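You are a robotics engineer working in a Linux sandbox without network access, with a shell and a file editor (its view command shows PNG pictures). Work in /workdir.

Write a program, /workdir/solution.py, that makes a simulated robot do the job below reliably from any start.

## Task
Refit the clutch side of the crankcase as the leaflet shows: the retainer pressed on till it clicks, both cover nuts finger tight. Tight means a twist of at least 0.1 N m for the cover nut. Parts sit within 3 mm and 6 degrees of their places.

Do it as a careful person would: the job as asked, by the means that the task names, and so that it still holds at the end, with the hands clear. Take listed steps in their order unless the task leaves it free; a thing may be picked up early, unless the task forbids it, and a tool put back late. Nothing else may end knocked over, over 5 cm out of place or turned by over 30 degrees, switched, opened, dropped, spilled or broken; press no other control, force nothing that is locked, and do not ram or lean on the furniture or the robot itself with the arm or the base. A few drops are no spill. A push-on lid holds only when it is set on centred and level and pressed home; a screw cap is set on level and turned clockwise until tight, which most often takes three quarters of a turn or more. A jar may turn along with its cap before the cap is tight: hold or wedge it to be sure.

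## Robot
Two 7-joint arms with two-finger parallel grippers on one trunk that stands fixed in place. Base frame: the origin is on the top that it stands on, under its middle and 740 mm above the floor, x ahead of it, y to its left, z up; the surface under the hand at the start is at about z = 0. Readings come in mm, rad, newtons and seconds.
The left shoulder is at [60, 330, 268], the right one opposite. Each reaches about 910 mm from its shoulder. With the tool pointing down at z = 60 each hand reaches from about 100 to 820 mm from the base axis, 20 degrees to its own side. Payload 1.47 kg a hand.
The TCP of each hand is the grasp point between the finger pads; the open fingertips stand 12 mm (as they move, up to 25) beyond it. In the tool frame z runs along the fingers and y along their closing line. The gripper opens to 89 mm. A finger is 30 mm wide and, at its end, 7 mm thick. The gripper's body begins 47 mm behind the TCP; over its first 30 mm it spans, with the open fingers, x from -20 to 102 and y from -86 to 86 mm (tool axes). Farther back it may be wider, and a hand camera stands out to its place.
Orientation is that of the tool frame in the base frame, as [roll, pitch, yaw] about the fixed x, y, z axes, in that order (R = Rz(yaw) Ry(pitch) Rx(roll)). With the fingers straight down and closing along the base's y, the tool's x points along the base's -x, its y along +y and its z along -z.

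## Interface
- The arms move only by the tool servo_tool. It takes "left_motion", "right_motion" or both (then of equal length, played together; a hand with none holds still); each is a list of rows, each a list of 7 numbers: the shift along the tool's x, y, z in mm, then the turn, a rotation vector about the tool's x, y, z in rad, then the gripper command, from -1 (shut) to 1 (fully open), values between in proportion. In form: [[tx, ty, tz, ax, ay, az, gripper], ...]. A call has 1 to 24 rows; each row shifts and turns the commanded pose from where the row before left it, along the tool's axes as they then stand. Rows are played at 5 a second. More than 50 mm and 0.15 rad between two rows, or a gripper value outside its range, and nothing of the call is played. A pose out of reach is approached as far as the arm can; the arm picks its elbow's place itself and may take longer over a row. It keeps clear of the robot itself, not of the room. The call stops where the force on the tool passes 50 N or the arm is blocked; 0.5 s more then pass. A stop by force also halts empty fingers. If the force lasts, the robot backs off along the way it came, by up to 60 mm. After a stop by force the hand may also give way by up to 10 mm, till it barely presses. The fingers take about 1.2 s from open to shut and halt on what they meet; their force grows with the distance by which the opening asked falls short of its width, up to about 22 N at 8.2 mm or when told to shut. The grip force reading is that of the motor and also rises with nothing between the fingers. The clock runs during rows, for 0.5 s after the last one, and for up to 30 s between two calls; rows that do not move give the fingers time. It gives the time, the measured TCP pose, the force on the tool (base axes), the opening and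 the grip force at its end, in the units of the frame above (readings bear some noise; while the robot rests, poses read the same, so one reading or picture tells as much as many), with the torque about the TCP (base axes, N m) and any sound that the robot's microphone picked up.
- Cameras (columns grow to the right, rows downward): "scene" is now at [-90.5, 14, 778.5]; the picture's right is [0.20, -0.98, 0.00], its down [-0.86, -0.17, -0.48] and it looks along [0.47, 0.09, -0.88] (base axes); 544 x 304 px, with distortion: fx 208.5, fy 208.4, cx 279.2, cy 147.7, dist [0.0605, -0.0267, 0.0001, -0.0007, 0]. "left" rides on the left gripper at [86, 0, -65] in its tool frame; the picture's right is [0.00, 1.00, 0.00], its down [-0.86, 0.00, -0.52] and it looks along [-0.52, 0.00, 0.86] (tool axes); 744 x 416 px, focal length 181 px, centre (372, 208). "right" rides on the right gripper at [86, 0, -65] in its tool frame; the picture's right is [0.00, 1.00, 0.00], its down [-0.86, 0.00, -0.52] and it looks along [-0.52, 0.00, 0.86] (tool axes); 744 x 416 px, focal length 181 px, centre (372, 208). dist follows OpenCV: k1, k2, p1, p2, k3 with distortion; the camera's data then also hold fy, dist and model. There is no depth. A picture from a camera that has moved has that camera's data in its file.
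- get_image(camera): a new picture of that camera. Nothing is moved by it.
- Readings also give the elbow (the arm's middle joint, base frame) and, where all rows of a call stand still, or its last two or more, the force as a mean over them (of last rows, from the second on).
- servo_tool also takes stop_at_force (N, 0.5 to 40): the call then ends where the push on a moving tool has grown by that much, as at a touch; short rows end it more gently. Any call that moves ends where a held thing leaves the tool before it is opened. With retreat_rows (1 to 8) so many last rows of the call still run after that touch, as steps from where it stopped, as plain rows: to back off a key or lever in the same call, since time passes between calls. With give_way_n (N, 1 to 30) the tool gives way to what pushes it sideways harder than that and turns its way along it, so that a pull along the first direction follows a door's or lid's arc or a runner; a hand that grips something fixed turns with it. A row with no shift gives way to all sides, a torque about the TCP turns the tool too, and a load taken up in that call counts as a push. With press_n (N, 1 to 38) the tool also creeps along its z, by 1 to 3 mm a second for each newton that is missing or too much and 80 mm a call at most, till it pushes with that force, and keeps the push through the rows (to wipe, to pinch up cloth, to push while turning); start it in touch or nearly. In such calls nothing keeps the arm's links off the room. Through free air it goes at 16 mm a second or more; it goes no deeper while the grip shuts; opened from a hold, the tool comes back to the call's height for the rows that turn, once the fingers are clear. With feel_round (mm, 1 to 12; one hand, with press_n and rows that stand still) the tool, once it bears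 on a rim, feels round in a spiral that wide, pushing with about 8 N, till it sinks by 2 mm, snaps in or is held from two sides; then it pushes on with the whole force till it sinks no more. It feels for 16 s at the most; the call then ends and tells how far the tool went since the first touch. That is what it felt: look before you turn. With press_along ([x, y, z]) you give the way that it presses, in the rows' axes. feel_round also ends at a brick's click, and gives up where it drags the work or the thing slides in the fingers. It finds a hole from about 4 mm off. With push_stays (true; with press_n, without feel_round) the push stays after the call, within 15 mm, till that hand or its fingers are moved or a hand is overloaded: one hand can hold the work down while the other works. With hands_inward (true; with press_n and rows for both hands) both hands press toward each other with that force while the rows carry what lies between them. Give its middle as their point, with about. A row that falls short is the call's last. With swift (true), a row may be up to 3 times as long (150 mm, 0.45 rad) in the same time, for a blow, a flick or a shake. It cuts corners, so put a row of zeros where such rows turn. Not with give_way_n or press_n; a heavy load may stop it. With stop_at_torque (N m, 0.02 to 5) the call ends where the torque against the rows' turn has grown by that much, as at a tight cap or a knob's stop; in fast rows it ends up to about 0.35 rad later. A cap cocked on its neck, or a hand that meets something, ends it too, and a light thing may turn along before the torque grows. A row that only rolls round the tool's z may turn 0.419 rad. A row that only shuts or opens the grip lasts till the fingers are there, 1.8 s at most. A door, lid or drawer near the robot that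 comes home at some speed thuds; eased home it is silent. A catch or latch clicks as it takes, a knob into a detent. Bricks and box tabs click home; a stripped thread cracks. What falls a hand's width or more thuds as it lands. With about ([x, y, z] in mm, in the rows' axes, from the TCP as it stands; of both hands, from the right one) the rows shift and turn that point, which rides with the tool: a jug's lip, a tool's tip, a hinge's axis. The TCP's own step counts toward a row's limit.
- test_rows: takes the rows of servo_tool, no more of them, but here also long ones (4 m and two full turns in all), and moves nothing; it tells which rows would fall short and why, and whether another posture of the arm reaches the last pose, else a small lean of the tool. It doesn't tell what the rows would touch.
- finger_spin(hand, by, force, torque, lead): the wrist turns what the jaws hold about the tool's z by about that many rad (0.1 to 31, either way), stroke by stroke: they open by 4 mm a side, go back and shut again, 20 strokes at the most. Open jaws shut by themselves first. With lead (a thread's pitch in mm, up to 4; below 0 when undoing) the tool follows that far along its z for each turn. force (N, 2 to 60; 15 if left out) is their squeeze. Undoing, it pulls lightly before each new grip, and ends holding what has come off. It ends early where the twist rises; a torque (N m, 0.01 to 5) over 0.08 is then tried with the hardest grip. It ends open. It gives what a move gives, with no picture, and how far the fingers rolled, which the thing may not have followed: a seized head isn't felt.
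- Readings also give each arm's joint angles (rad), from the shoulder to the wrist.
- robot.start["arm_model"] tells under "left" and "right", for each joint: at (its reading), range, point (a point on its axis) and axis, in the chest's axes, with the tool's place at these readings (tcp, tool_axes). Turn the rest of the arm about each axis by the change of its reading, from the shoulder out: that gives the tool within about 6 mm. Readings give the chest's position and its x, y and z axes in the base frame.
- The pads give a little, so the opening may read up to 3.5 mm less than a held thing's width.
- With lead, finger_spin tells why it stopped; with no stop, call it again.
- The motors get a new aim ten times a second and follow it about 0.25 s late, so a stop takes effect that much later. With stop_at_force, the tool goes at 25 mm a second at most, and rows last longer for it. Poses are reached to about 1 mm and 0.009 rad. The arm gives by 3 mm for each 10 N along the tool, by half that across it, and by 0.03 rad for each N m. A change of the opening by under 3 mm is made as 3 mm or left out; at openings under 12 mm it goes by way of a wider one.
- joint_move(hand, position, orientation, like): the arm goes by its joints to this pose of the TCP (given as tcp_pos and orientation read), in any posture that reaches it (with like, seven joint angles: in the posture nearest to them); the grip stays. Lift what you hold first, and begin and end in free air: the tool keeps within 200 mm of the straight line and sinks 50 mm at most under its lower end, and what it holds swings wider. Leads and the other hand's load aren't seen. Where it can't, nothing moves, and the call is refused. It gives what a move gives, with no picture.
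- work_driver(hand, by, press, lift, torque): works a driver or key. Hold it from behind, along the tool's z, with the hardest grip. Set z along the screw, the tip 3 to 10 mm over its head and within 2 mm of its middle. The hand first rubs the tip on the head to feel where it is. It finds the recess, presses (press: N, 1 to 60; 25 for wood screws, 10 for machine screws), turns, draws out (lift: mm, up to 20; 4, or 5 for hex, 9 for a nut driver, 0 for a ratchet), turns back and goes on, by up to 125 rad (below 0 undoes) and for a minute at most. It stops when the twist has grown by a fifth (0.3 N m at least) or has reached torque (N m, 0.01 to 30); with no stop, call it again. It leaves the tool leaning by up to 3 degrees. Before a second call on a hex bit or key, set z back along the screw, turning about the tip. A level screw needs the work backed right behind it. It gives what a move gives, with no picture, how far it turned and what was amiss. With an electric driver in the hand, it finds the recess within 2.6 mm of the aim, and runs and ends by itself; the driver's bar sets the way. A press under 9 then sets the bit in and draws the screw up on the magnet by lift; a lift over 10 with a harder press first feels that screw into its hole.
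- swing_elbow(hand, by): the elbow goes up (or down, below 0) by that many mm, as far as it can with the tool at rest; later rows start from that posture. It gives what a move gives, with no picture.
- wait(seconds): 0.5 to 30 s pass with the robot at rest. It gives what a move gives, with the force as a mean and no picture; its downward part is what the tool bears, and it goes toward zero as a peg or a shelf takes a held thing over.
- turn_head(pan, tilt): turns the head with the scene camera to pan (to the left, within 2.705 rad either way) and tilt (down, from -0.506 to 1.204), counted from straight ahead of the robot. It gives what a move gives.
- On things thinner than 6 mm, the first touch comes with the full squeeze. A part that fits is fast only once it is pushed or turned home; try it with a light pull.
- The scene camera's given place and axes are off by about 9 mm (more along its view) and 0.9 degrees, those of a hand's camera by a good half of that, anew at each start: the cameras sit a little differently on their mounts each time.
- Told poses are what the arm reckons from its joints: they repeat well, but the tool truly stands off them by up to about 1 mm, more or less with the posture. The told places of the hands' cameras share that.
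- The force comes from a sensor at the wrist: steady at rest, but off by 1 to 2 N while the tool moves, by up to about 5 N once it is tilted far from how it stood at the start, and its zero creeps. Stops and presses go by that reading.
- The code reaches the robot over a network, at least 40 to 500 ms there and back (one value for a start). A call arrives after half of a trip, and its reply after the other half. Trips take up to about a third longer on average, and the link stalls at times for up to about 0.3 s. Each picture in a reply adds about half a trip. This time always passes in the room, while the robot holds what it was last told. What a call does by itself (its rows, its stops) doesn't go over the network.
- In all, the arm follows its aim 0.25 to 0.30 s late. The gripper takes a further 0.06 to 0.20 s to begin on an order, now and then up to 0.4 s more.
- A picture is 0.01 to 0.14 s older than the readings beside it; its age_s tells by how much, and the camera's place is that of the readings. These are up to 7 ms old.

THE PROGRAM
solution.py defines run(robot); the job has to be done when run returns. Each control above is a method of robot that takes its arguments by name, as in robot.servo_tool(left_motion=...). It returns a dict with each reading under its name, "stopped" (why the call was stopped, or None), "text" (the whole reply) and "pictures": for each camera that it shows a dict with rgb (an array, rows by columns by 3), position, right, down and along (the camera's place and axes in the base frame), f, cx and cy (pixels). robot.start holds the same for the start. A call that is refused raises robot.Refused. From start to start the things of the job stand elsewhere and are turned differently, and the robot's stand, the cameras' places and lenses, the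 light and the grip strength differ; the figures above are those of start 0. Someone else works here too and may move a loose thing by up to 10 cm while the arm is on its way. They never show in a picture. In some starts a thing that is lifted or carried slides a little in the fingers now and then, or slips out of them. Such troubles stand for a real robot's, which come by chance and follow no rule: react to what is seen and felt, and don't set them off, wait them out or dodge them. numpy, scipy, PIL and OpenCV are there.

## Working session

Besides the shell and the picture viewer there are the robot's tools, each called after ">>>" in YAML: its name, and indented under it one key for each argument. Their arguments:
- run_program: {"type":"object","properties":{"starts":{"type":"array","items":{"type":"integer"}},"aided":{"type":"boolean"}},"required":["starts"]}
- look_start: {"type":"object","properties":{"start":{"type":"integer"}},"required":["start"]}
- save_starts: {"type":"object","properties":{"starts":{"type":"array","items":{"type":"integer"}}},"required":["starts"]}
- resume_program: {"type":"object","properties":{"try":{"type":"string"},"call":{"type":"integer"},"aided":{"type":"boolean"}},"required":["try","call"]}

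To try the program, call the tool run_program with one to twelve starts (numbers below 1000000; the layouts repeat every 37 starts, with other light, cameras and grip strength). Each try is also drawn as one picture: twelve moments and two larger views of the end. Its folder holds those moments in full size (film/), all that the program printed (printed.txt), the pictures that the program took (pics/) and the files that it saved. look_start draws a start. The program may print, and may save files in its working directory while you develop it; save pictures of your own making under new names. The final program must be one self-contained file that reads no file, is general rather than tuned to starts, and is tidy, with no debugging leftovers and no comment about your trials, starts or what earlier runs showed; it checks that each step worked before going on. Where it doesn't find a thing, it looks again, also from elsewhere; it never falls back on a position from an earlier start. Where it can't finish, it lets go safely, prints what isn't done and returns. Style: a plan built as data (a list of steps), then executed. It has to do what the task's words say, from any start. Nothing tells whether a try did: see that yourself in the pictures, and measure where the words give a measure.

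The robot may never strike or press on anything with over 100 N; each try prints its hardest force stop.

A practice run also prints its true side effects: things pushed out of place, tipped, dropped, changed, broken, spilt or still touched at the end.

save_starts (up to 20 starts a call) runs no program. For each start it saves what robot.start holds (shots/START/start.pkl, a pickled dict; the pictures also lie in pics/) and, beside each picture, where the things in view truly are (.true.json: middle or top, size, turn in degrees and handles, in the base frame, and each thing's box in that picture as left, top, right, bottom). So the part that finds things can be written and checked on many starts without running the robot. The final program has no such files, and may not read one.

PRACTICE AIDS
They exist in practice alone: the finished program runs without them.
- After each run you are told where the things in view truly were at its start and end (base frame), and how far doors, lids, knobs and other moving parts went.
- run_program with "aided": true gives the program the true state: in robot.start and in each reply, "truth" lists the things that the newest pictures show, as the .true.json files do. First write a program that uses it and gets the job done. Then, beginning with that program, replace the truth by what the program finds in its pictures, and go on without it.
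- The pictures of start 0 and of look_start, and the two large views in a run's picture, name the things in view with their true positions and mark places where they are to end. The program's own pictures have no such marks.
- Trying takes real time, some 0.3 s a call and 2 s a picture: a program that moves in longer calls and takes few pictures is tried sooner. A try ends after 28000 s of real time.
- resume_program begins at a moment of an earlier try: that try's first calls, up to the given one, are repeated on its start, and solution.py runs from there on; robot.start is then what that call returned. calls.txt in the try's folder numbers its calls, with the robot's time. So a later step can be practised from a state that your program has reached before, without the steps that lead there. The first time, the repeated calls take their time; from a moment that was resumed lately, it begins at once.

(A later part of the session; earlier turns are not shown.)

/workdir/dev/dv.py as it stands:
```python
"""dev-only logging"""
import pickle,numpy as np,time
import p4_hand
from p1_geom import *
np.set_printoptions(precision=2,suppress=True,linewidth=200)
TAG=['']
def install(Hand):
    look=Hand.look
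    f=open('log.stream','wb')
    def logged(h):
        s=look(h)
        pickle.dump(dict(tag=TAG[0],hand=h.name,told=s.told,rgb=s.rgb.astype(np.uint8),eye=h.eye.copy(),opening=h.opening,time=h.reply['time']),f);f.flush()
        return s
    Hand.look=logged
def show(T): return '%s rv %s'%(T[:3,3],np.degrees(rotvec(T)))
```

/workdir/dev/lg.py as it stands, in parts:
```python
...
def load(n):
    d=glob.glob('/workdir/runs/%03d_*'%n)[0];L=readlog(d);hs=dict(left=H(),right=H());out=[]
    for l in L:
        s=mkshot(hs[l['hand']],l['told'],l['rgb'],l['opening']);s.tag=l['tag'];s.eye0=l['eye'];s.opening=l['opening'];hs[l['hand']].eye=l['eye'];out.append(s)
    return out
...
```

View /workdir/runs/014_start26/film.png

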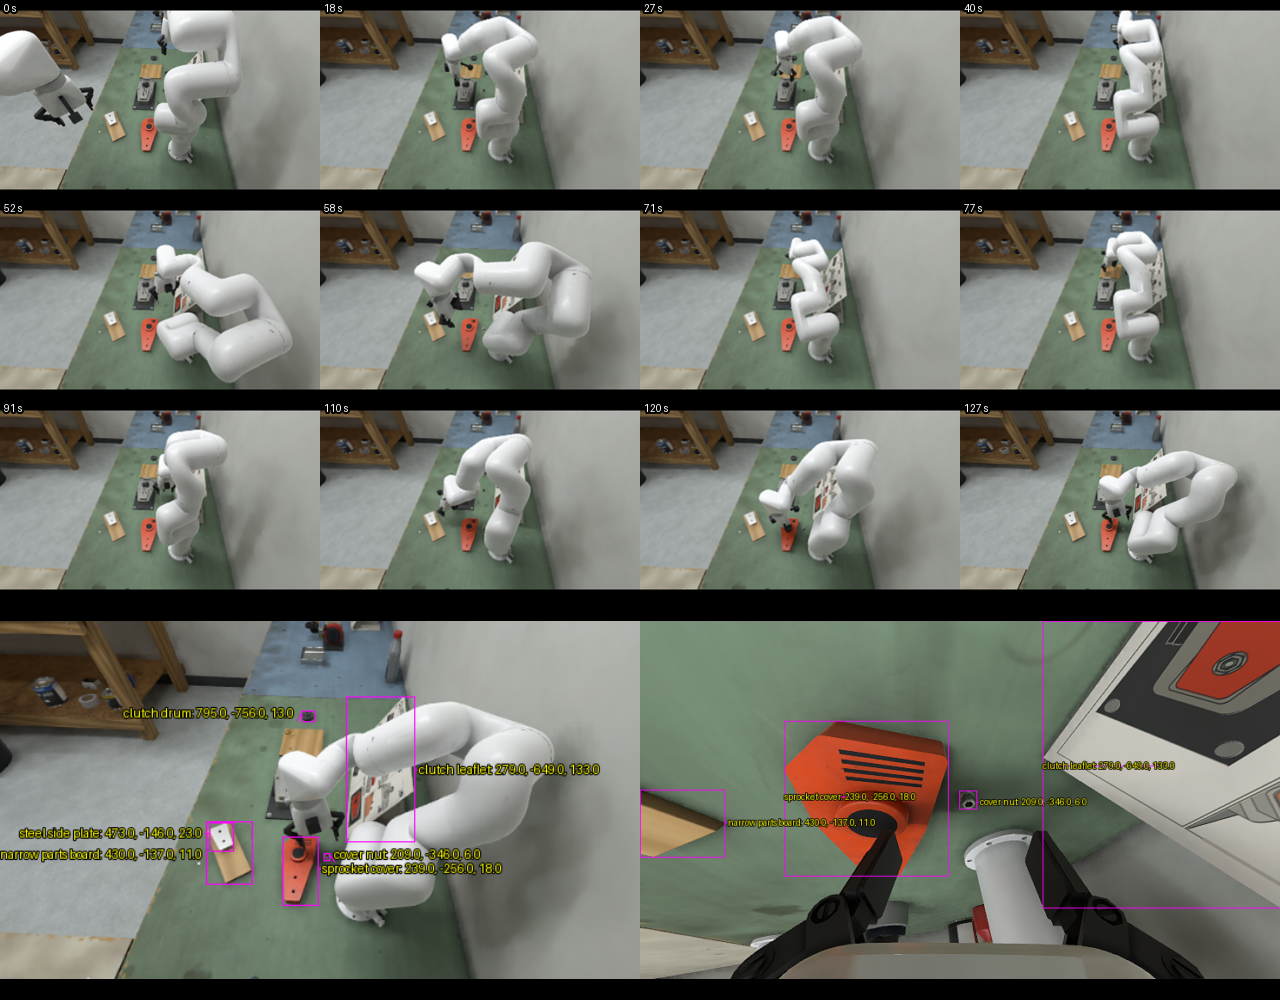

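View /workdir/runs/014_start10/film.png

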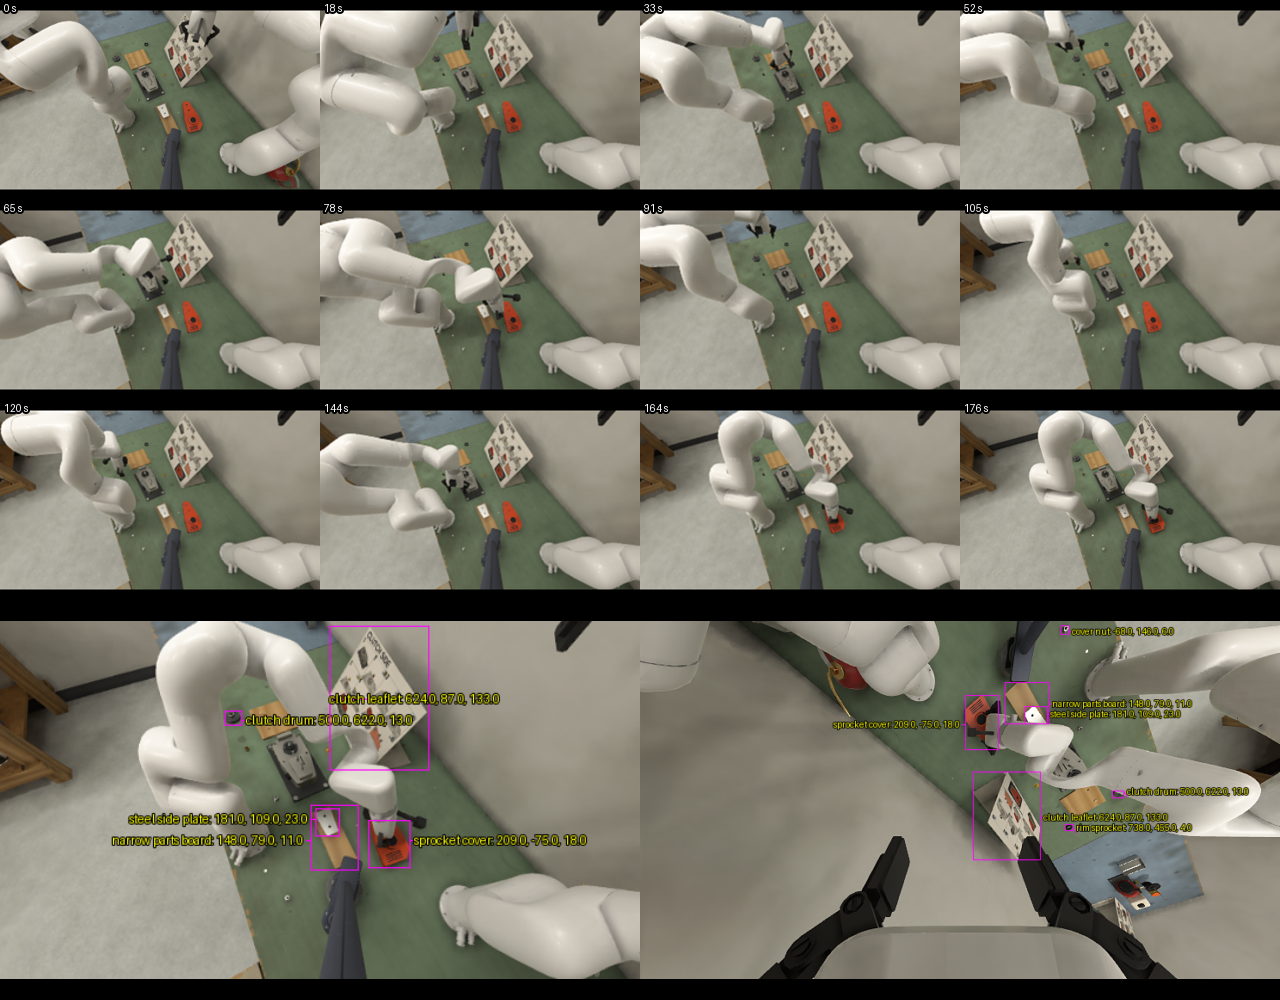

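```bash
cd /workdir; python - <<'E'
import pickle,numpy as np
np.set_printoptions(precision=2,suppress=True,linewidth=200)
st=pickle.load(open('shots/26/start.pkl','rb'))
for n in('left','right'):
    for k,v in st['arm_model'][n].items(): print(n,k,np.array(v).tolist())
print(st['left_tcp_pos'],st['right_tcp_pos'],st['right_elbow'])
E
sed -n 1,200p dev/base.py | grep -n "class Kin" -A45
```

```text
left at [0.70546, -0.11362, 0.22323, 1.76383, 0.02513, 1.48894, -2.2157]
left range [[-3.05433, 3.05433], [-2.02458, 2.05949], [-3.05433, 3.05433], [-0.05236, 3.15905], [-3.05433, 3.05433], [-1.65806, 3.10669], [-3.05433, 3.05433]]
left point [[60.0, 330.0, 0.0], [60.0, 330.0, 0.0], [34.7, 351.5, 291.1], [65.9, 309.7, 296.9], [273.6, 30.8, 346.0], [273.6, 30.8, 346.0], [319.3, -29.9, 249.0]]
left axis [[0.0, 0.0, -1.0], [0.6483, 0.7614, 0.0], [0.0863, -0.0735, -0.9936], [0.7997, 0.5998, 0.0251], [-0.5996, 0.796, 0.0822], [0.7987, 0.6017, 0.0001], [0.0002, -0.0004, 1.0]]
left slides [False, False, False, False, False, False, False]
left tcp [319.2, -29.8, 99.2]
left tool_axes [[-1.0, -0.0006, 0.0002], [-0.0006, 1.0, 0.0004], [-0.0002, 0.0004, -1.0]]
right at [-0.90216, -0.33929, 0.23981, 1.90119, 0.07924, 1.57115, 2.4665]
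right range [[-3.05433, 3.05433], [-2.02458, 2.05949], [-3.05433, 3.05433], [-0.05236, 3.15905], [-3.05433, 3.05433], [-1.65806, 3.10669], [-3.05433, 3.05433]]
right point [[60.0, -330.0, 0.0], [60.0, -330.0, 0.0], [-0.4, -253.5, 276.3], [39.1, -283.5, 293.3], [310.3, -492.9, 370.5], [310.3, -492.9, 370.5], [369.5, -540.4, 273.5]]
right axis [[0.0, 0.0, 1.0], [0.7847, 0.6199, 0.0], [-0.2063, 0.2611, 0.943], [0.6234, 0.7779, -0.079], [0.7804, -0.6253, -0.0002], [0.6253, 0.7804, 0.0001], [-0.0003, 0.0004, -1.0]]
right slides [False, False, False, False, False, False, False]
right tcp [369.5, -540.3, 123.7]
right tool_axes [[-1.0, 0.0005, 0.0003], [0.0005, 1.0, 0.0004], [-0.0003, 0.0004, -1.0]]
[318.9, -29.8, 367.1] [369.5, -540.2, 391.7] [39.1, -283.2, 560.9]
39:class Kin:
40-    def __init__(s,start,h):
41-        m=start['arm_model'][h]
42-        A=np.array(start['chest axes']).T; o=np.array(start['chest position'])
43-        s.at=np.array(m['at']); s.range=np.array(m['range'])
44-        s.pt=np.array(m['point'])@A.T+o; s.ax=np.array(m['axis'])@A.T; s.ax/=np.linalg.norm(s.ax,axis=1)[:,None]
45-        s.tcp=A@np.array(m['tcp'])+o; s.R=A@Ro.from_matrix(np.array(m['tool_axes']).T).as_matrix()
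46-    def fk(s,q):
47-        R=np.eye(3);t=np.zeros(3);P=[];A=[]
48-        for i in range(7):
49-            P.append(R@s.pt[i]+t);A.append(R@s.ax[i])
50-            Q=Ro.from_rotvec(s.ax[i]*(q[i]-s.at[i])).as_matrix()
51-            t=t+R@(s.pt[i]-Q@s.pt[i]);R=R@Q
52-        return R@s.tcp+t,R@s.R,np.array(P),np.array(A)
53-    def ik(s,p,R,q0,bias=None,n=80):
54-        q=np.array(q0,float); bias=q.copy() if bias is None else np.array(bias,float)
55-        for it in range(n):
56-            p1,R1,P,A=s.fk(q)
57-            e=np.r_[(p-p1)/300,Ro.from_matrix(R@R1.T).as_rotvec()]
58-            J=np.vstack([np.cross(A,p1-P).T/300,A.T])
59-            Ji=J.T@np.linalg.inv(J@J.T+1e-3*np.eye(6))
60-            d=Ji@e+(0.3*(np.eye(7)-np.linalg.pinv(J)@J)@(bias-q) if it<n-15 else 0)
61-            q=np.clip(q+d*min(1,.3/max(1e-9,abs(d).max())),s.range[:,0]+.03,s.range[:,1]-.03)
62-        return q,np.linalg.norm(e)*300
63-
64-MOUNT_P=np.array([86.5,0,-64.9]); MOUNT_R=Ro.from_euler('xyz',[-.542,0,np.pi/2]).as_matrix()
65-def campose(c):
66-    return np.array(c['position'],float),Ro.from_matrix(np.array([c['right'],c['down'],c['along']]).T).as_matrix()
67-def tool_from_pic(c):
68-    p,C=campose(c);R=C@MOUNT_R.T
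69-    return p-R@MOUNT_P,R
70-class Bot2(Bot):
71-    def __init__(s,robot):
72-        super().__init__(robot); s.cmd={h:pose(s.r,h) for h in ['left','right']}; s.K={h:Kin(s.r,h) for h in s.cmd}
73-    def jm(s,h,p,R):
74-        base=np.array([60,330 if h=='left' else -330]); az=np.arctan2(p[1]-base[1],p[0]-base[0]); sg=-1 if h=='left' else 1
75-        yaw=np.arctan2(R[1,0],R[0,0]); j7=-sg*((yaw-az+np.pi)%(2*np.pi)-np.pi)
76-        q,e=s.K[h].ik(np.array(p,float),R,[sg*az,0,0,1.8,0,1.3,j7])
77-        s.r=s.robot.joint_move(hand=h,position=list(map(float,p)),orientation=list(Ro.from_matrix(R).as_euler('xyz')),like=list(q))
78-        s.cmd[h]=pose(s.r,h)
79-    def go(s,h,p1,R1,g=None,settle=2,quiet=False,**kw):
80-        if g is None: g=s.g[h]
81-        s.g[h]=g
82-        p,R=s.cmd[h]; p1=np.array(p1,float)
83-        rows=rows_to(p,R,p1,R1,g,step=kw.pop('step',45))+[[0,0,0,0,0,0,g]]*settle
84-        s.cmd[h]=(p1,R1)
```

```bash
cd /workdir; ls; ls dev runs; wc -l dev/*.py solution.py
```

```text
dev
pics
runs
shots
solution.py
start0
tmp
dev:
__pycache__
ba0.py
base.py
dimfit.py
dv.py
ex.py
fitcase.py
fitparts.py
lg.py
mont.py
p1_geom.py
p2_shapes.py
p3_vision.py
p4_hand.py
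p5_room.py
p6_look.py
t_case.py
t_map.py
util.py
v0.py

runs:
002_start1
004_start0
005_start0
006_start0
007_start0
008_start32
009_start32
010_start16
011_start16
012_start16
013_start26
013_start34
014_start10
014_start19
014_start26
014_start4
014_start5
014_start8
   43 dev/ba0.py
   90 dev/base.py
   69 dev/dimfit.py
   15 dev/dv.py
   61 dev/ex.py
   31 dev/fitcase.py
   51 dev/fitparts.py
   32 dev/lg.py
    7 dev/mont.py
  152 dev/p1_geom.py
  106 dev/p2_shapes.py
  275 dev/p3_vision.py
  140 dev/p4_hand.py
  105 dev/p5_room.py
   47 dev/p6_look.py
   10 dev/t_case.py
   24 dev/t_map.py
   12 dev/util.py
   31 dev/v0.py
   42 solution.py
 1343 total
```

```bash
cd /workdir/dev; cat p1_geom.py p2_shapes.py
```

```text
import cv2
import numpy as np
from scipy import ndimage, optimize
from scipy.spatial.transform import Rotation

UP = np.array([0.0, 0.0, 1.0])


# ---------------------------------------------------------------- poses (4 x 4, mm)

def frame(at=(0, 0, 0), turn=(0, 0, 0)):
    """The pose with its origin at `at`, turned by a rotation vector or matrix."""
    pose = np.eye(4)
    turn = np.asarray(turn, float)
    pose[:3, :3] = turn if turn.ndim == 2 else cv2.Rodrigues(turn)[0]
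    pose[:3, 3] = at
    return pose


def inverse(pose):
    return frame(-pose[:3, :3].T @ pose[:3, 3], pose[:3, :3].T)


def carry(pose, points):
    return np.asarray(points, float) @ pose[:3, :3].T + pose[:3, 3]


def nudged(pose, step):
    """The pose shifted by step[:3] and turned about its origin by step[3:], in the outer axes."""
    return frame(pose[:3, 3] + step[:3], frame(turn=step[3:6])[:3, :3] @ pose[:3, :3])


def shifted(pose, by):
    return frame(pose[:3, 3] + by, pose[:3, :3])


def rotvec(matrix):
    return Rotation.from_matrix(matrix[:3, :3]).as_rotvec()


def heading(vector):
    return float(np.arctan2(vector[1], vector[0]))


def tilt_of(pose):
    return float(np.arccos(np.clip(pose[2, 2], -1, 1)))


def wrap(angle, period=2 * np.pi):
    return (angle + period / 2) % period - period / 2


def norm(vector):
    return np.linalg.norm(vector, axis=-1)


def polygon(radius, sides, at=(0, 0), phase=0.0):
    angle = phase + np.arange(sides) * 2 * np.pi / sides
    return np.c_[np.cos(angle), np.sin(angle)] * radius + at


def rectangle(x0, x1, y0, y1):
    return np.array([(x1, y0), (x1, y1), (x0, y1), (x0, y0)], float)


def mirrored(half):
    """A counter-clockwise outline from its corners at y > 0, given by falling x."""
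    return np.array(list(half) + [(x, -y) for x, y in reversed(half)], float)


# ---------------------------------------------------------------- shapes

class Shape:
    """The edges that a camera sees of a thing, and the convex solids that hide them."""

    def __init__(self, pitch):
        self.pitch = pitch
        self.edges = np.zeros((0, 7))        # point, tangent, shade
        self.flanks = np.zeros((0, 4))       # point on a round solid's axis, radius
        self.solids = []                     # outline, foot, top

    def _add(self, points, tangents, z, dark):
        rows = np.zeros((len(points), 7))
        rows[:, :2], rows[:, 2], rows[:, 3:5], rows[:, 6] = points, z, tangents, dark
        self.edges = np.vstack([self.edges, rows])
        return self

    def line(self, a, b, z, dark=0, gap=0.0):
        a, b = np.asarray(a, float), np.asarray(b, float)
        length = norm(b - a)
        if length <= 2 * gap:
            return self
        count = max(1, round((length - 2 * gap) / self.pitch))
        along = gap + (np.arange(count) + 0.5) / count * (length - 2 * gap)
        return self._add(a + np.outer(along, b - a) / length, (b - a) / length, z, dark)

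    def outline(self, corners, z, dark=0, gap=0.0):
        for a, b in zip(corners, np.roll(corners, -1, axis=0)):
            self.line(a, b, z, dark, gap)
        return self

    def circle(self, radius, z, at=(0, 0), dark=0, count=None, arc=(0, 2 * np.pi)):
        count = count or max(8, round((arc[1] - arc[0]) * radius / self.pitch))
        angle = arc[0] + (np.arange(count) + 0.5) / count * (arc[1] - arc[0])
        out = np.c_[np.cos(angle), np.sin(angle)]
        return self._add(out * radius + at, out[:, ::-1] * (-1, 1), z, dark)

    def block(self, corners, foot, top):
        self.solids.append((np.asarray(corners, float), foot, top))
        return self

    def rod(self, radius, foot, top, at=(0, 0), flanks=True):
        count = round((top - foot) / self.pitch) if flanks else 0
        rows = [(*at, foot + (k + 0.5) / count * (top - foot), radius) for k in range(count)]
        self.flanks = np.vstack([self.flanks, np.reshape(rows, (-1, 4))])
        return self.block(polygon(radius, 16, at), foot, top)

    def hides(self, points, eye, skin=0.3):
        """Which of the points a solid hides from the eye; all in the shape's frame."""
        hidden = np.zeros(len(points), bool)
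        for corners, foot, top in self.solids:
            side = np.roll(corners, -1, axis=0) - corners
            out = np.c_[side[:, 1], -side[:, 0], np.zeros(len(side))] / norm(side)[:, None]
            limit = np.r_[(out[:, :2] * corners).sum(1), top, -foot] - skin
            out = np.vstack([out, UP, -UP])
            room, rate = limit - points @ out.T, (eye - points) @ out.T
            when = room / np.where(np.abs(rate) < 1e-9, 1e-9, rate)
            enter = np.where(rate <= -1e-9, when, 0).max(1)
            hidden |= enter < np.where(rate > -1e-9, when, 1).min(1)
        return hidden

    def seen_from(self, eye):
        """The edges that show from the eye, with the flanks of the round solids."""
        rows = [self.edges]
        toward = eye[:2] - self.flanks[:, :2]
        across = np.c_[-toward[:, 1], toward[:, 0]] / (norm(toward)[:, None] + 1e-9)
        steep = norm(toward) < 0.2 * np.abs(eye[2] - self.flanks[:, 2])
        for side in (1, -1):
            flank = np.zeros((len(toward), 7))
            flank[:, :3], flank[:, 5] = self.flanks[:, :3], 1
            flank[:, :2] += side * across * self.flanks[:, 3:]
            rows.append(flank[~steep])
        rows = np.vstack(rows)
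        return rows[self.shows(rows, eye)]

    def shows(self, rows, eye):
        side_in_view = np.cross(eye - rows[:, :3], rows[:, 3:6])[:, 2] > 0
        return ~self.hides(rows[:, :3], eye) & ~(side_in_view & (np.abs(rows[:, 6]) == 2))

    def corners(self):
        return np.vstack([np.c_[corners, np.full(len(corners), z)]
                          for corners, foot, top in self.solids for z in (foot, top)])
from p1_geom import *
#---
# Shades of an edge: the outline's inside is DARK or LIGHT against its outside. Twice that
# marks an edge that shows only against the background, not against its own side face.
DARK, LIGHT = 1, -1
STUDS = (70.0, 110.0)
BASE_PLATE = mirrored([(180, 70), (-74.4, 70)])
DECK = mirrored([(145, 36), (36.5, 55.7), (-43, 55.7), (-65.8, 30.8)])
PAD = mirrored([(137.9, 23.6), (48.4, 30.5)])
LEDGE = mirrored([(-49.9, 28.9), (-64.2, 28.9)])
BOLTS = [(x, y) for x in (-64.9, 168.1) for y in (-58.1, 58.1)]
COVER = np.array([(135, -20.1), (135, 20.1), (25.2, 44.2), (-63.1, 50.2),
                  (-63.1, -23.9), (-37.1, -48), (15, -48)])
SIDE_PLATE = mirrored([(44.9, 20), (-43, 28)])
PAGE, PAGE_LEAN = rectangle(-210, 210, 0, 297), np.radians(60)


def crankcase():
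    """Origin on the bench under the crankshaft, x toward the studs."""
    shape = Shape(3.5)
    shape.block(BASE_PLATE, 0, 5.8).outline(BASE_PLATE, 5.8, 2 * DARK, 2).outline(BASE_PLATE, 0, DARK, 2)
    shape.block(DECK, 6, 49.7).outline(DECK, 49.7, 2 * LIGHT, 10)
    shape.block(PAD, 50, 68.4).outline(PAD, 68.4, gap=6)
    shape.block(LEDGE, 50, 69.7).outline(LEDGE, 69.7, gap=2)
    shape.outline([(57.2, 12.1), (94.9, 12.1), (94.9, 15.3), (57.2, 15.3)], 69, DARK, 0.5)
    for at in BOLTS:
        shape.circle(8.1, 7.9, at, LIGHT, 14)
    for at in [(x, y) for x in (-45, 42) for y in (-44.1, 44.1)]:
        shape.circle(3.3, 53.7, at, DARK, 12)
    for start in np.arange(3) * 2 * np.pi / 3:
        shape.circle(26.7, 62.5, dark=DARK, count=14, arc=(start + 0.25, start + 1.84))
        shape.circle(16.7, 62.5, dark=DARK, count=7, arc=(start + 0.4, start + 1.7))
    shape.rod(26.7, 50, 62.5, flanks=False).rod(5.9, 65, 79).rod(3.8, 79, 84.2, flanks=False)
    for x in STUDS:
        shape.rod(3.6, 71, 83, (x, 0)).rod(3.9, 86, 102, (x, 0))
    return shape


def crankcase_bulk():
    """All of the crankcase that a finger could meet."""
    shape = Shape(1).block(BASE_PLATE, 0, 8).block((DECK - (40, 0)) * (1.01, 1.04) + (40, 0), 8, 52)
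    shape.block(PAD, 52, 70).block(LEDGE, 52, 72).block(rectangle(79, 104, -61, -40), 15, 43)
    for at in BOLTS:
        shape.rod(8, 8, 14, at, False)
    for x in STUDS:
        shape.rod(4, 70, 103, (x, 0), False)
    return shape.rod(27, 52, 63, flanks=False).rod(12, 52, 66, flanks=False).rod(6, 66, 85, flanks=False)


def leaflet_bulk():
    """Origin under the middle of the page's lower edge, y toward the back."""
    shape = Shape(1)
    for front in np.arange(0, 150, 6.0):
        shape.block(rectangle(-211, 211, front - 2, 195), 0, min(8 + (front + 6) * np.tan(PAGE_LEAN), 266))
    return shape


def needle_bearing():
    shape = Shape(1.4).rod(7.6, 0, 14)
    return shape.circle(7.9, 14, dark=LIGHT).circle(5.95, 14, dark=DARK).circle(7.8, 0)


def clutch_drum():
    shape = Shape(2.0).rod(29.9, 0, 13.8).circle(28.9, 13.8).circle(29.9, 0, dark=DARK)
    shape.rod(10.3, 13.8, 25, flanks=False).circle(8.2, 25, dark=DARK, count=30)
    for angle in np.arange(6) * np.pi / 3:
        spline = carry(frame(turn=UP * angle), [(10.9, -0.8, 0), (12.7, -0.8, 0), (12.7, 0.8, 0), (10.9, 0.8, 0)])
        shape.circle(10.4, 25, dark=LIGHT, count=4, arc=(angle + 0.25, angle + 0.8))
        for a, b in zip(spline[:-1, :2], spline[1:, :2]):
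            shape.line(a, b, 25, LIGHT)
    return shape


def rim_sprocket():
    shape = Shape(1.6).rod(18, 0, 8.6).circle(18, 8.6, dark=2 * DARK).circle(18, 0, dark=DARK)
    for angle in (np.arange(6) + 0.5) * np.pi / 3:
        tooth = carry(frame(turn=UP * angle), [(13.0, -4.7, 0), (10.6, -4, 0), (10.6, 4, 0), (13.0, 4.7, 0)])
        shape.circle(13.6, 8.6, dark=LIGHT, count=2, arc=(angle + 0.39, angle + 0.66))
        for a, b in zip(tooth[:-1, :2], tooth[1:, :2]):
            shape.line(a, b, 8.6, LIGHT)
    return shape


def retainer():
    shape = Shape(1.6).rod(12.5, 0, 1.2, flanks=False).circle(12.5, 1.2)
    return shape.rod(7.4, 1.2, 9.6).circle(7.1, 9.6).circle(7.5, 1.2)


def side_plate():
    shape = Shape(2.5).block(SIDE_PLATE, 0, 2).outline(SIDE_PLATE, 2, gap=5)
    return shape.circle(4.2, 2, (-20, 0), count=14).circle(4.2, 2, (20, 0), count=14)


def sprocket_cover():
    """Origin under the middle of the boss."""
    shape = Shape(3.5).block(COVER, 0, 22.5).outline(COVER, 22.5, gap=5).outline(COVER, 0, gap=5)
    shape.rod(25.1, 22.5, 33.4, flanks=False).circle(25.1, 33.4).circle(17.8, 34.6, dark=DARK)
    for x in STUDS:
        shape.circle(4.25, 22.5, (x, 0), DARK, 14)
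    return shape


def cover_nut():
    head = polygon(7.2, 6, phase=np.pi / 6)
    shape = Shape(1.2).rod(8.3, 0, 1.2, flanks=False).circle(8.3, 1.2, dark=LIGHT)
    return shape.block(head, 1.2, 11.8).outline(head, 11.8, LIGHT, 0.6).circle(3.85, 11.8, dark=DARK)
```

```bash
cd /workdir/dev; cat p3_vision.py
```

```text
from p2_shapes import *
#---
# ---------------------------------------------------------------- pictures

MOUNT = frame((86.1, 0, -64.8), Rotation.from_euler("xyz", (-0.5436, 0, np.pi / 2)).as_matrix())


def tip_reach(opening):
    """How far the fingertips stand beyond the TCP at this opening."""
    return float(np.sqrt(55.0 ** 2 - (opening / 2 - 8.5) ** 2) - 29.6)


def gripper_shape(opening):
    """Fingers, links and body in the tool's frame, as far as the camera sees them."""
    shape, tip, half = Shape(1), tip_reach(opening), opening / 2
    for side in (1, -1):
        for wide, outer, back, front in ((15, 7, 17, 0), (15, 12, 38, 17), (16, 20, 50, 38), (16, 36, 80, 50)):
            y = sorted((side * (half - 0.5), side * (half + outer)))
            shape.block([(wide, y[0]), (wide, y[1]), (-wide, y[1]), (-wide, y[0])], tip - back, tip - front + 0.5)
    return shape.block(mirrored([(20, 60), (-20, 60)]), -150, -44)


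class Shot:
    """A hand camera's picture. `hand.eye` corrects the camera's told place on its mount."""

    def __init__(self, hand, picture, opening):
        self.hand, self.focal = hand, picture["f"]
        self.centre = np.array([picture["cx"], picture["cy"]]) - 0.5
        axes = np.array([picture["right"], picture["down"], picture["along"]]).T
        self.told = frame(picture["position"], Rotation.from_matrix(axes).as_matrix())
        self.tool = self.told @ inverse(MOUNT)
        self.rgb = np.asarray(picture["rgb"], np.float32)
        self.size = np.array(self.rgb.shape[1::-1])
        self.gripper = gripper_shape(opening)
        self.screens = []                    # shapes, with their poses, that may be in the way
        self._fields = {}

    @property
    def camera(self):
        return self.told @ self.hand.eye

    def pixels(self, points, camera=None):
        local = carry(inverse(self.camera if camera is None else camera), points)
        return local[..., :2] / np.maximum(local[..., 2:], 1.0) * self.focal + self.centre

    def open_to(self, points):
        """Which points are in the picture with nothing in front of them."""
        pixels, eye = self.pixels(points), self.camera[:3, 3]
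        free = ((pixels > 3) & (pixels < self.size - 4)).all(-1)
        for shape, pose in [(self.gripper, self.tool)] + self.screens:
            into = inverse(pose)
            free[free] = ~shape.hides(carry(into, points[free]), carry(into, eye))
        return free

    def edges(self, shape, pose):
        """The edges in view: points in the shape's frame, inward normals in the picture, shades."""
        rows = shape.seen_from(carry(inverse(pose), self.camera[:3, 3]))
        rows = rows[self.open_to(carry(pose, rows[:, :3]))]
        along = self.pixels(carry(pose, rows[:, :3] + 0.1 * rows[:, 3:6])) - self.pixels(carry(pose, rows[:, :3]))
        along /= norm(along)[:, None] + 1e-9
        from_above = (self.camera[:3, 3] - carry(pose, rows[:, :3])) @ pose[:3, 2] > 0
        return rows[:, :3], along[:, ::-1] * (1, -1), np.sign(rows[:, 6]) * from_above

    def field(self, blur):
        """Per pixel: the direction of the edge there (as a double angle) and the way to the light."""
        if blur not in self._fields:
            smooth = cv2.GaussianBlur(np.sqrt(self.rgb + 8) * 20, (0, 0), 0.6 + 0.2 * blur)
            gx, gy = cv2.Sobel(smooth, -1, 1, 0) / 8, cv2.Sobel(smooth, -1, 0, 1) / 8
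            xx, yy, xy = (gx * gx).mean(2), (gy * gy).mean(2), (gx * gy).mean(2)
            power = xx + yy + 16
            field = np.dstack([(xx - yy) / power, 2 * xy / power, gx.mean(2) / power ** 0.5, gy.mean(2) / power ** 0.5])
            self._fields[blur] = cv2.GaussianBlur(field, (0, 0), blur) if blur else field
        return self._fields[blur]

    def nearest_edges(self, pixels, normals, shades, span):
        """Offset along each normal to the best edge within `span` pixels, and its strength."""
        steps = np.arange(-span - 1.5, span + 1.6, 0.5)
        line = pixels[:, None] + steps[:, None] * normals[:, None]
        aside = (normals[:, ::-1] * (-0.7, 0.7))[:, None]
        profile = sum(sample(self.rgb, line + k * aside, cv2.INTER_CUBIC) for k in (-1, 0, 1)) / 3
        slope, steps = profile[:, 2:] - profile[:, :-2], steps[1:-1]
        size = np.sqrt((slope ** 2).mean(2))
        wrong = shades[:, None] * slope.mean(2) > 0.5 * size
        peaks = (size[:, 1:-1] >= size[:, 2:]) & (size[:, 1:-1] > size[:, :-2]) & ~wrong[:, 1:-1]
        merit = peaks * size[:, 1:-1] * np.exp(-(steps[1:-1] / span) ** 2)
        best, row = merit.argmax(1) + 1, np.arange(len(pixels))
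        before, peak, after = (size[row, best + k] for k in (-1, 0, 1))
        offset = steps[best] + 0.25 * (before - after) / np.minimum(before - 2 * peak + after, -1e-6)
        return np.clip(offset, -span - 1, span + 1), np.clip((peak - 3) / 14, 0, 1) * (merit.max(1) > 0)


def sample(image, pixels, how=cv2.INTER_LINEAR):
    return cv2.remap(image, np.asarray(pixels, np.float32), None, how)


def agreement(shape, pose, shots, shifts=((0, 0, 0),), blur=0):
    """For each shift of the pose, how well the shape's edges agree with the pictures (up to 1)."""
    shifts = np.asarray(shifts, float)
    total, count = np.zeros(len(shifts)), 0.1 * len(shape.edges)
    for shot in shots:
        points, normals, shades = shot.edges(shape, pose)
        if len(points):
            field = sample(shot.field(blur), shot.pixels(carry(pose, points) + shifts[:, None]))
            nx, ny = normals.T
            lined = field[..., 0] * (nx * nx - ny * ny) + field[..., 1] * 2 * nx * ny
            shaded = -shades * (field[..., 2] * nx + field[..., 3] * ny)
            total += np.where(shades != 0, 0.6 * lined + 0.4 * shaded, lined).sum(1)
            count += len(points)
    return total / count


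def square_of_shifts(half, step):
    ticks = np.arange(-round(half / step), round(half / step) + 1) * step
    return np.array([(x, y, 0.0) for x in ticks for y in ticks])


def best_match(shape, poses, shots, shifts, blur, keep=1):
    """The poses that agree best with the pictures, each at its best shift."""
    found = []
    for pose in poses:
        scores = agreement(shape, pose, shots, shifts, blur)
        found.append((scores.max(), shifted(pose, shifts[scores.argmax()])))
    return sorted(found, key=lambda match: -match[0])[:keep]


def adjust(shape, shots, place, spread, spans):
    """Least squares on the edges. place(x) gives the shape's pose and the cameras' poses for
    the unknowns x, which are expected to be zero to within `spread`."""
    spread = np.asarray(spread, float)
    free, x = np.flatnonzero(spread), np.zeros(len(spread))
    for span in spans:
        pose, cameras = place(x)
        targets = []
        for k, shot in enumerate(shots):
            points, normals, shades = shot.edges(shape, pose)
            if len(points):
                pixels = shot.pixels(carry(pose, points), cameras[k])
                offset, weight = shot.nearest_edges(pixels, normals, shades, span)
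                targets.append((k, points, normals, (pixels * normals).sum(1) + offset, weight))
        if not targets:
            break

        def misses(x):
            pose, cameras = place(x)
            return np.concatenate([(shots[k].pixels(carry(pose, points), cameras[k]) * normals).sum(1) - aim
                                   for k, points, normals, aim, _ in targets])

        strength, miss = np.concatenate([target[4] for target in targets]), misses(x)
        slopes = np.array([misses(x + 0.01 * spread * (np.arange(len(x)) == k)) - miss for k in free]).T / 0.01
        step = np.zeros(len(free))
        for _ in range(3):
            weight = strength / (1 + ((miss + slopes @ step) / (0.3 * span)) ** 2)
            step = -np.linalg.solve(slopes.T @ (slopes * weight[:, None]) + np.eye(len(free)),
                                    slopes.T @ (weight * miss) + x[free] / spread[free])
        x[free] += step * spread[free]
    return x


def refine(shape, pose, shots, spread, spans=(2.5, 2, 1.5, 1.5)):
    """The pose fitted to the pictures; `spread` bounds its shifts and turns in base axes."""
    cameras = [shot.camera for shot in shots]
    return nudged(pose, adjust(shape, shots, lambda x: (nudged(pose, x), cameras), spread, spans))


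# ---------------------------------------------------------------- the crankcase

CASE = crankcase()


def top_view(shot, xs, ys, z):
    """The picture laid on the level z, and where it shows that level."""
    points = np.dstack(np.meshgrid(xs, ys, indexing="ij") + (np.full((len(xs), len(ys)), z),))
    pixels = shot.pixels(points)
    return sample(shot.rgb, pixels), ((pixels > 2) & (pixels < shot.size - 3)).all(-1)


def find_crankcase(shot):
    """Score and pose of the best match, tried at each dark disc on grey."""
    xs, ys = np.arange(-100, 900, 3.0), np.arange(-900, 900, 3.0)
    view, seen = top_view(shot, xs, ys, 58.0)
    light = np.log(view.mean(2) + 10)
    grey = np.clip(1 - 3 * np.ptp(view, axis=2) / (view.max(2) + 10), 0, 1) * seen
    radius = 3 * np.hypot(*np.mgrid[-14:15, -14:15])
    disc, ring = ((a < radius) & (radius < b) for a, b in ((8, 24), (33, 43)))

    def mean(image, where):
        return cv2.filter2D(image, -1, where / where.sum())

    merit = (mean(light, ring) - mean(light, disc)) * mean(grey, ring) * mean(grey, disc)
    peaks = np.argwhere(merit == ndimage.maximum_filter(merit, 15))
    found = []
    for i, j in peaks[np.argsort(-merit[tuple(peaks.T)])[:5]]:
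        poses = [frame((xs[i], ys[j], 0), UP * yaw) for yaw in np.radians(np.arange(0, 360, 4))]
        pose = best_match(CASE, poses, [shot], square_of_shifts(9, 3), 1.5)[0][1]
        pose = refine(CASE, pose, [shot], (10, 10, 5, 0, 0, 0.1), (3, 2, 1.5))
        found.append((agreement(CASE, pose, [shot])[0], pose))
    return max(found, key=lambda match: match[0])


def match_crankcase(shot, near):
    """The crankcase as this one picture has it, looked for around where it is expected."""
    poses = [nudged(near, np.r_[0, 0, z, 0, 0, turn]) for z in (-8, 0, 8) for turn in (-0.025, 0, 0.025)]
    pose = best_match(CASE, poses, [shot], square_of_shifts(27, 1.8), 1.0)[0][1]
    return refine(CASE, pose, [shot], (10, 10, 8, 0.02, 0.02, 0.03), (4, 3, 2, 1.5))


def calibrate(hand, near, shots):
    """Fits the camera's place on its mount along with the crankcase, which stands on the bench."""
    near, corners = frame((*near[:2, 3], 0), UP * heading(near[:, 0])), CASE.corners()
    seen = [shot.pixels(carry(match_crankcase(shot, near), corners)) for shot in shots]
    bounds = np.r_[20, 20, 0, 0, 0, 0.05, np.repeat((6, 0.012), 3)]

    def misses(x):
        case, eye = nudged(near, x * bounds), frame(*(x * bounds)[6:].reshape(2, 3))
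        off = [shot.pixels(carry(case, corners), shot.told @ eye) - aim for shot, aim in zip(shots, seen)]
        return np.r_[np.ravel(off) / 2, x]

    rough = optimize.least_squares(misses, np.zeros(12), loss="soft_l1").x * bounds

    def place(x):
        eye = frame(*(rough + x[:12])[6:].reshape(2, 3))
        return nudged(near, rough + x[:12]), [nudged(shot.told, slack) @ eye
                                              for shot, slack in zip(shots, x[12:].reshape(-1, 6))]

    hand.eye = frame(*rough[6:].reshape(2, 3))
    slack = np.tile(np.repeat((0.3, 0.001), 3), len(shots))
    fine = rough + adjust(CASE, shots, place, np.r_[bounds, slack], (3, 2, 1.5, 1.5))[:12]
    hand.eye = frame(*fine[6:].reshape(2, 3))
    return nudged(near, fine)


# ---------------------------------------------------------------- the leaflet

PAGE_EDGES = Shape(8).outline(PAGE, 0, LIGHT, 3)
ON_STAND = frame((0, 0, 4), (PAGE_LEAN, 0, 0))


def find_leaflet(case, shots):
    """Score and pose of the leaflet, which stands behind the crankcase and faces it."""
    poses = [case @ frame((x, y, 0), UP * yaw) @ ON_STAND for x in range(-320, 400, 80)
             for y in (160, 240, 320) for yaw in np.radians(np.arange(-21, 22, 3))]
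    shifts = square_of_shifts(40, 8) @ case[:3, :3].T
    found = []
    for _, pose in best_match(PAGE_EDGES, poses, shots, shifts, 2.5, 4):
        pose = refine(PAGE_EDGES, pose, shots, (10, 10, 1, 0, 0, 0.05), (6, 4, 2))
        found.append((agreement(PAGE_EDGES, pose, shots, blur=1.0)[0], pose @ inverse(ON_STAND)))
    return max(found, key=lambda match: match[0])


# ---------------------------------------------------------------- the bench

def tints(rgb):
    """Green against red, green against blue, and brightness, as logarithms."""
    light = np.log(np.maximum(rgb, 0) + 12)
    return np.stack([light[..., 1] - light[..., 0], light[..., 1] - light[..., 2], light.mean(-1)], -1)


def bench_tint(shot):
    """The tint of the green bench top in this camera."""
    tint = tints(cv2.blur(shot.rgb, (5, 5))).reshape(-1, 3)
    return np.median(tint[(tint[:, 0] > 0.06) & (tint[:, 1] > 0.08) & (tint[:, 2] > 4.0)], 0)


def is_bench(rgb, tint):
    return norm(tints(rgb)[..., :2] - tint[:2]) < 0.09


def find_wall(case, shots):
    """A pose on the wall behind the crankcase, where the green of the bench ends."""
    ys = np.arange(200, 900, 5.0)
    points = carry(case, np.dstack(np.meshgrid(np.arange(-600, 800, 5.0), ys, [0.0])))
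    green = sum(ndimage.binary_opening(is_bench(sample(shot.rgb, shot.pixels(points)), bench_tint(shot)),
                                       np.ones((5, 9))) for shot in shots)
    ends = (green > 0).sum(1) < 9
    return case @ frame((0, ys[ends.argmax() if ends.any() else -1], 0))
```

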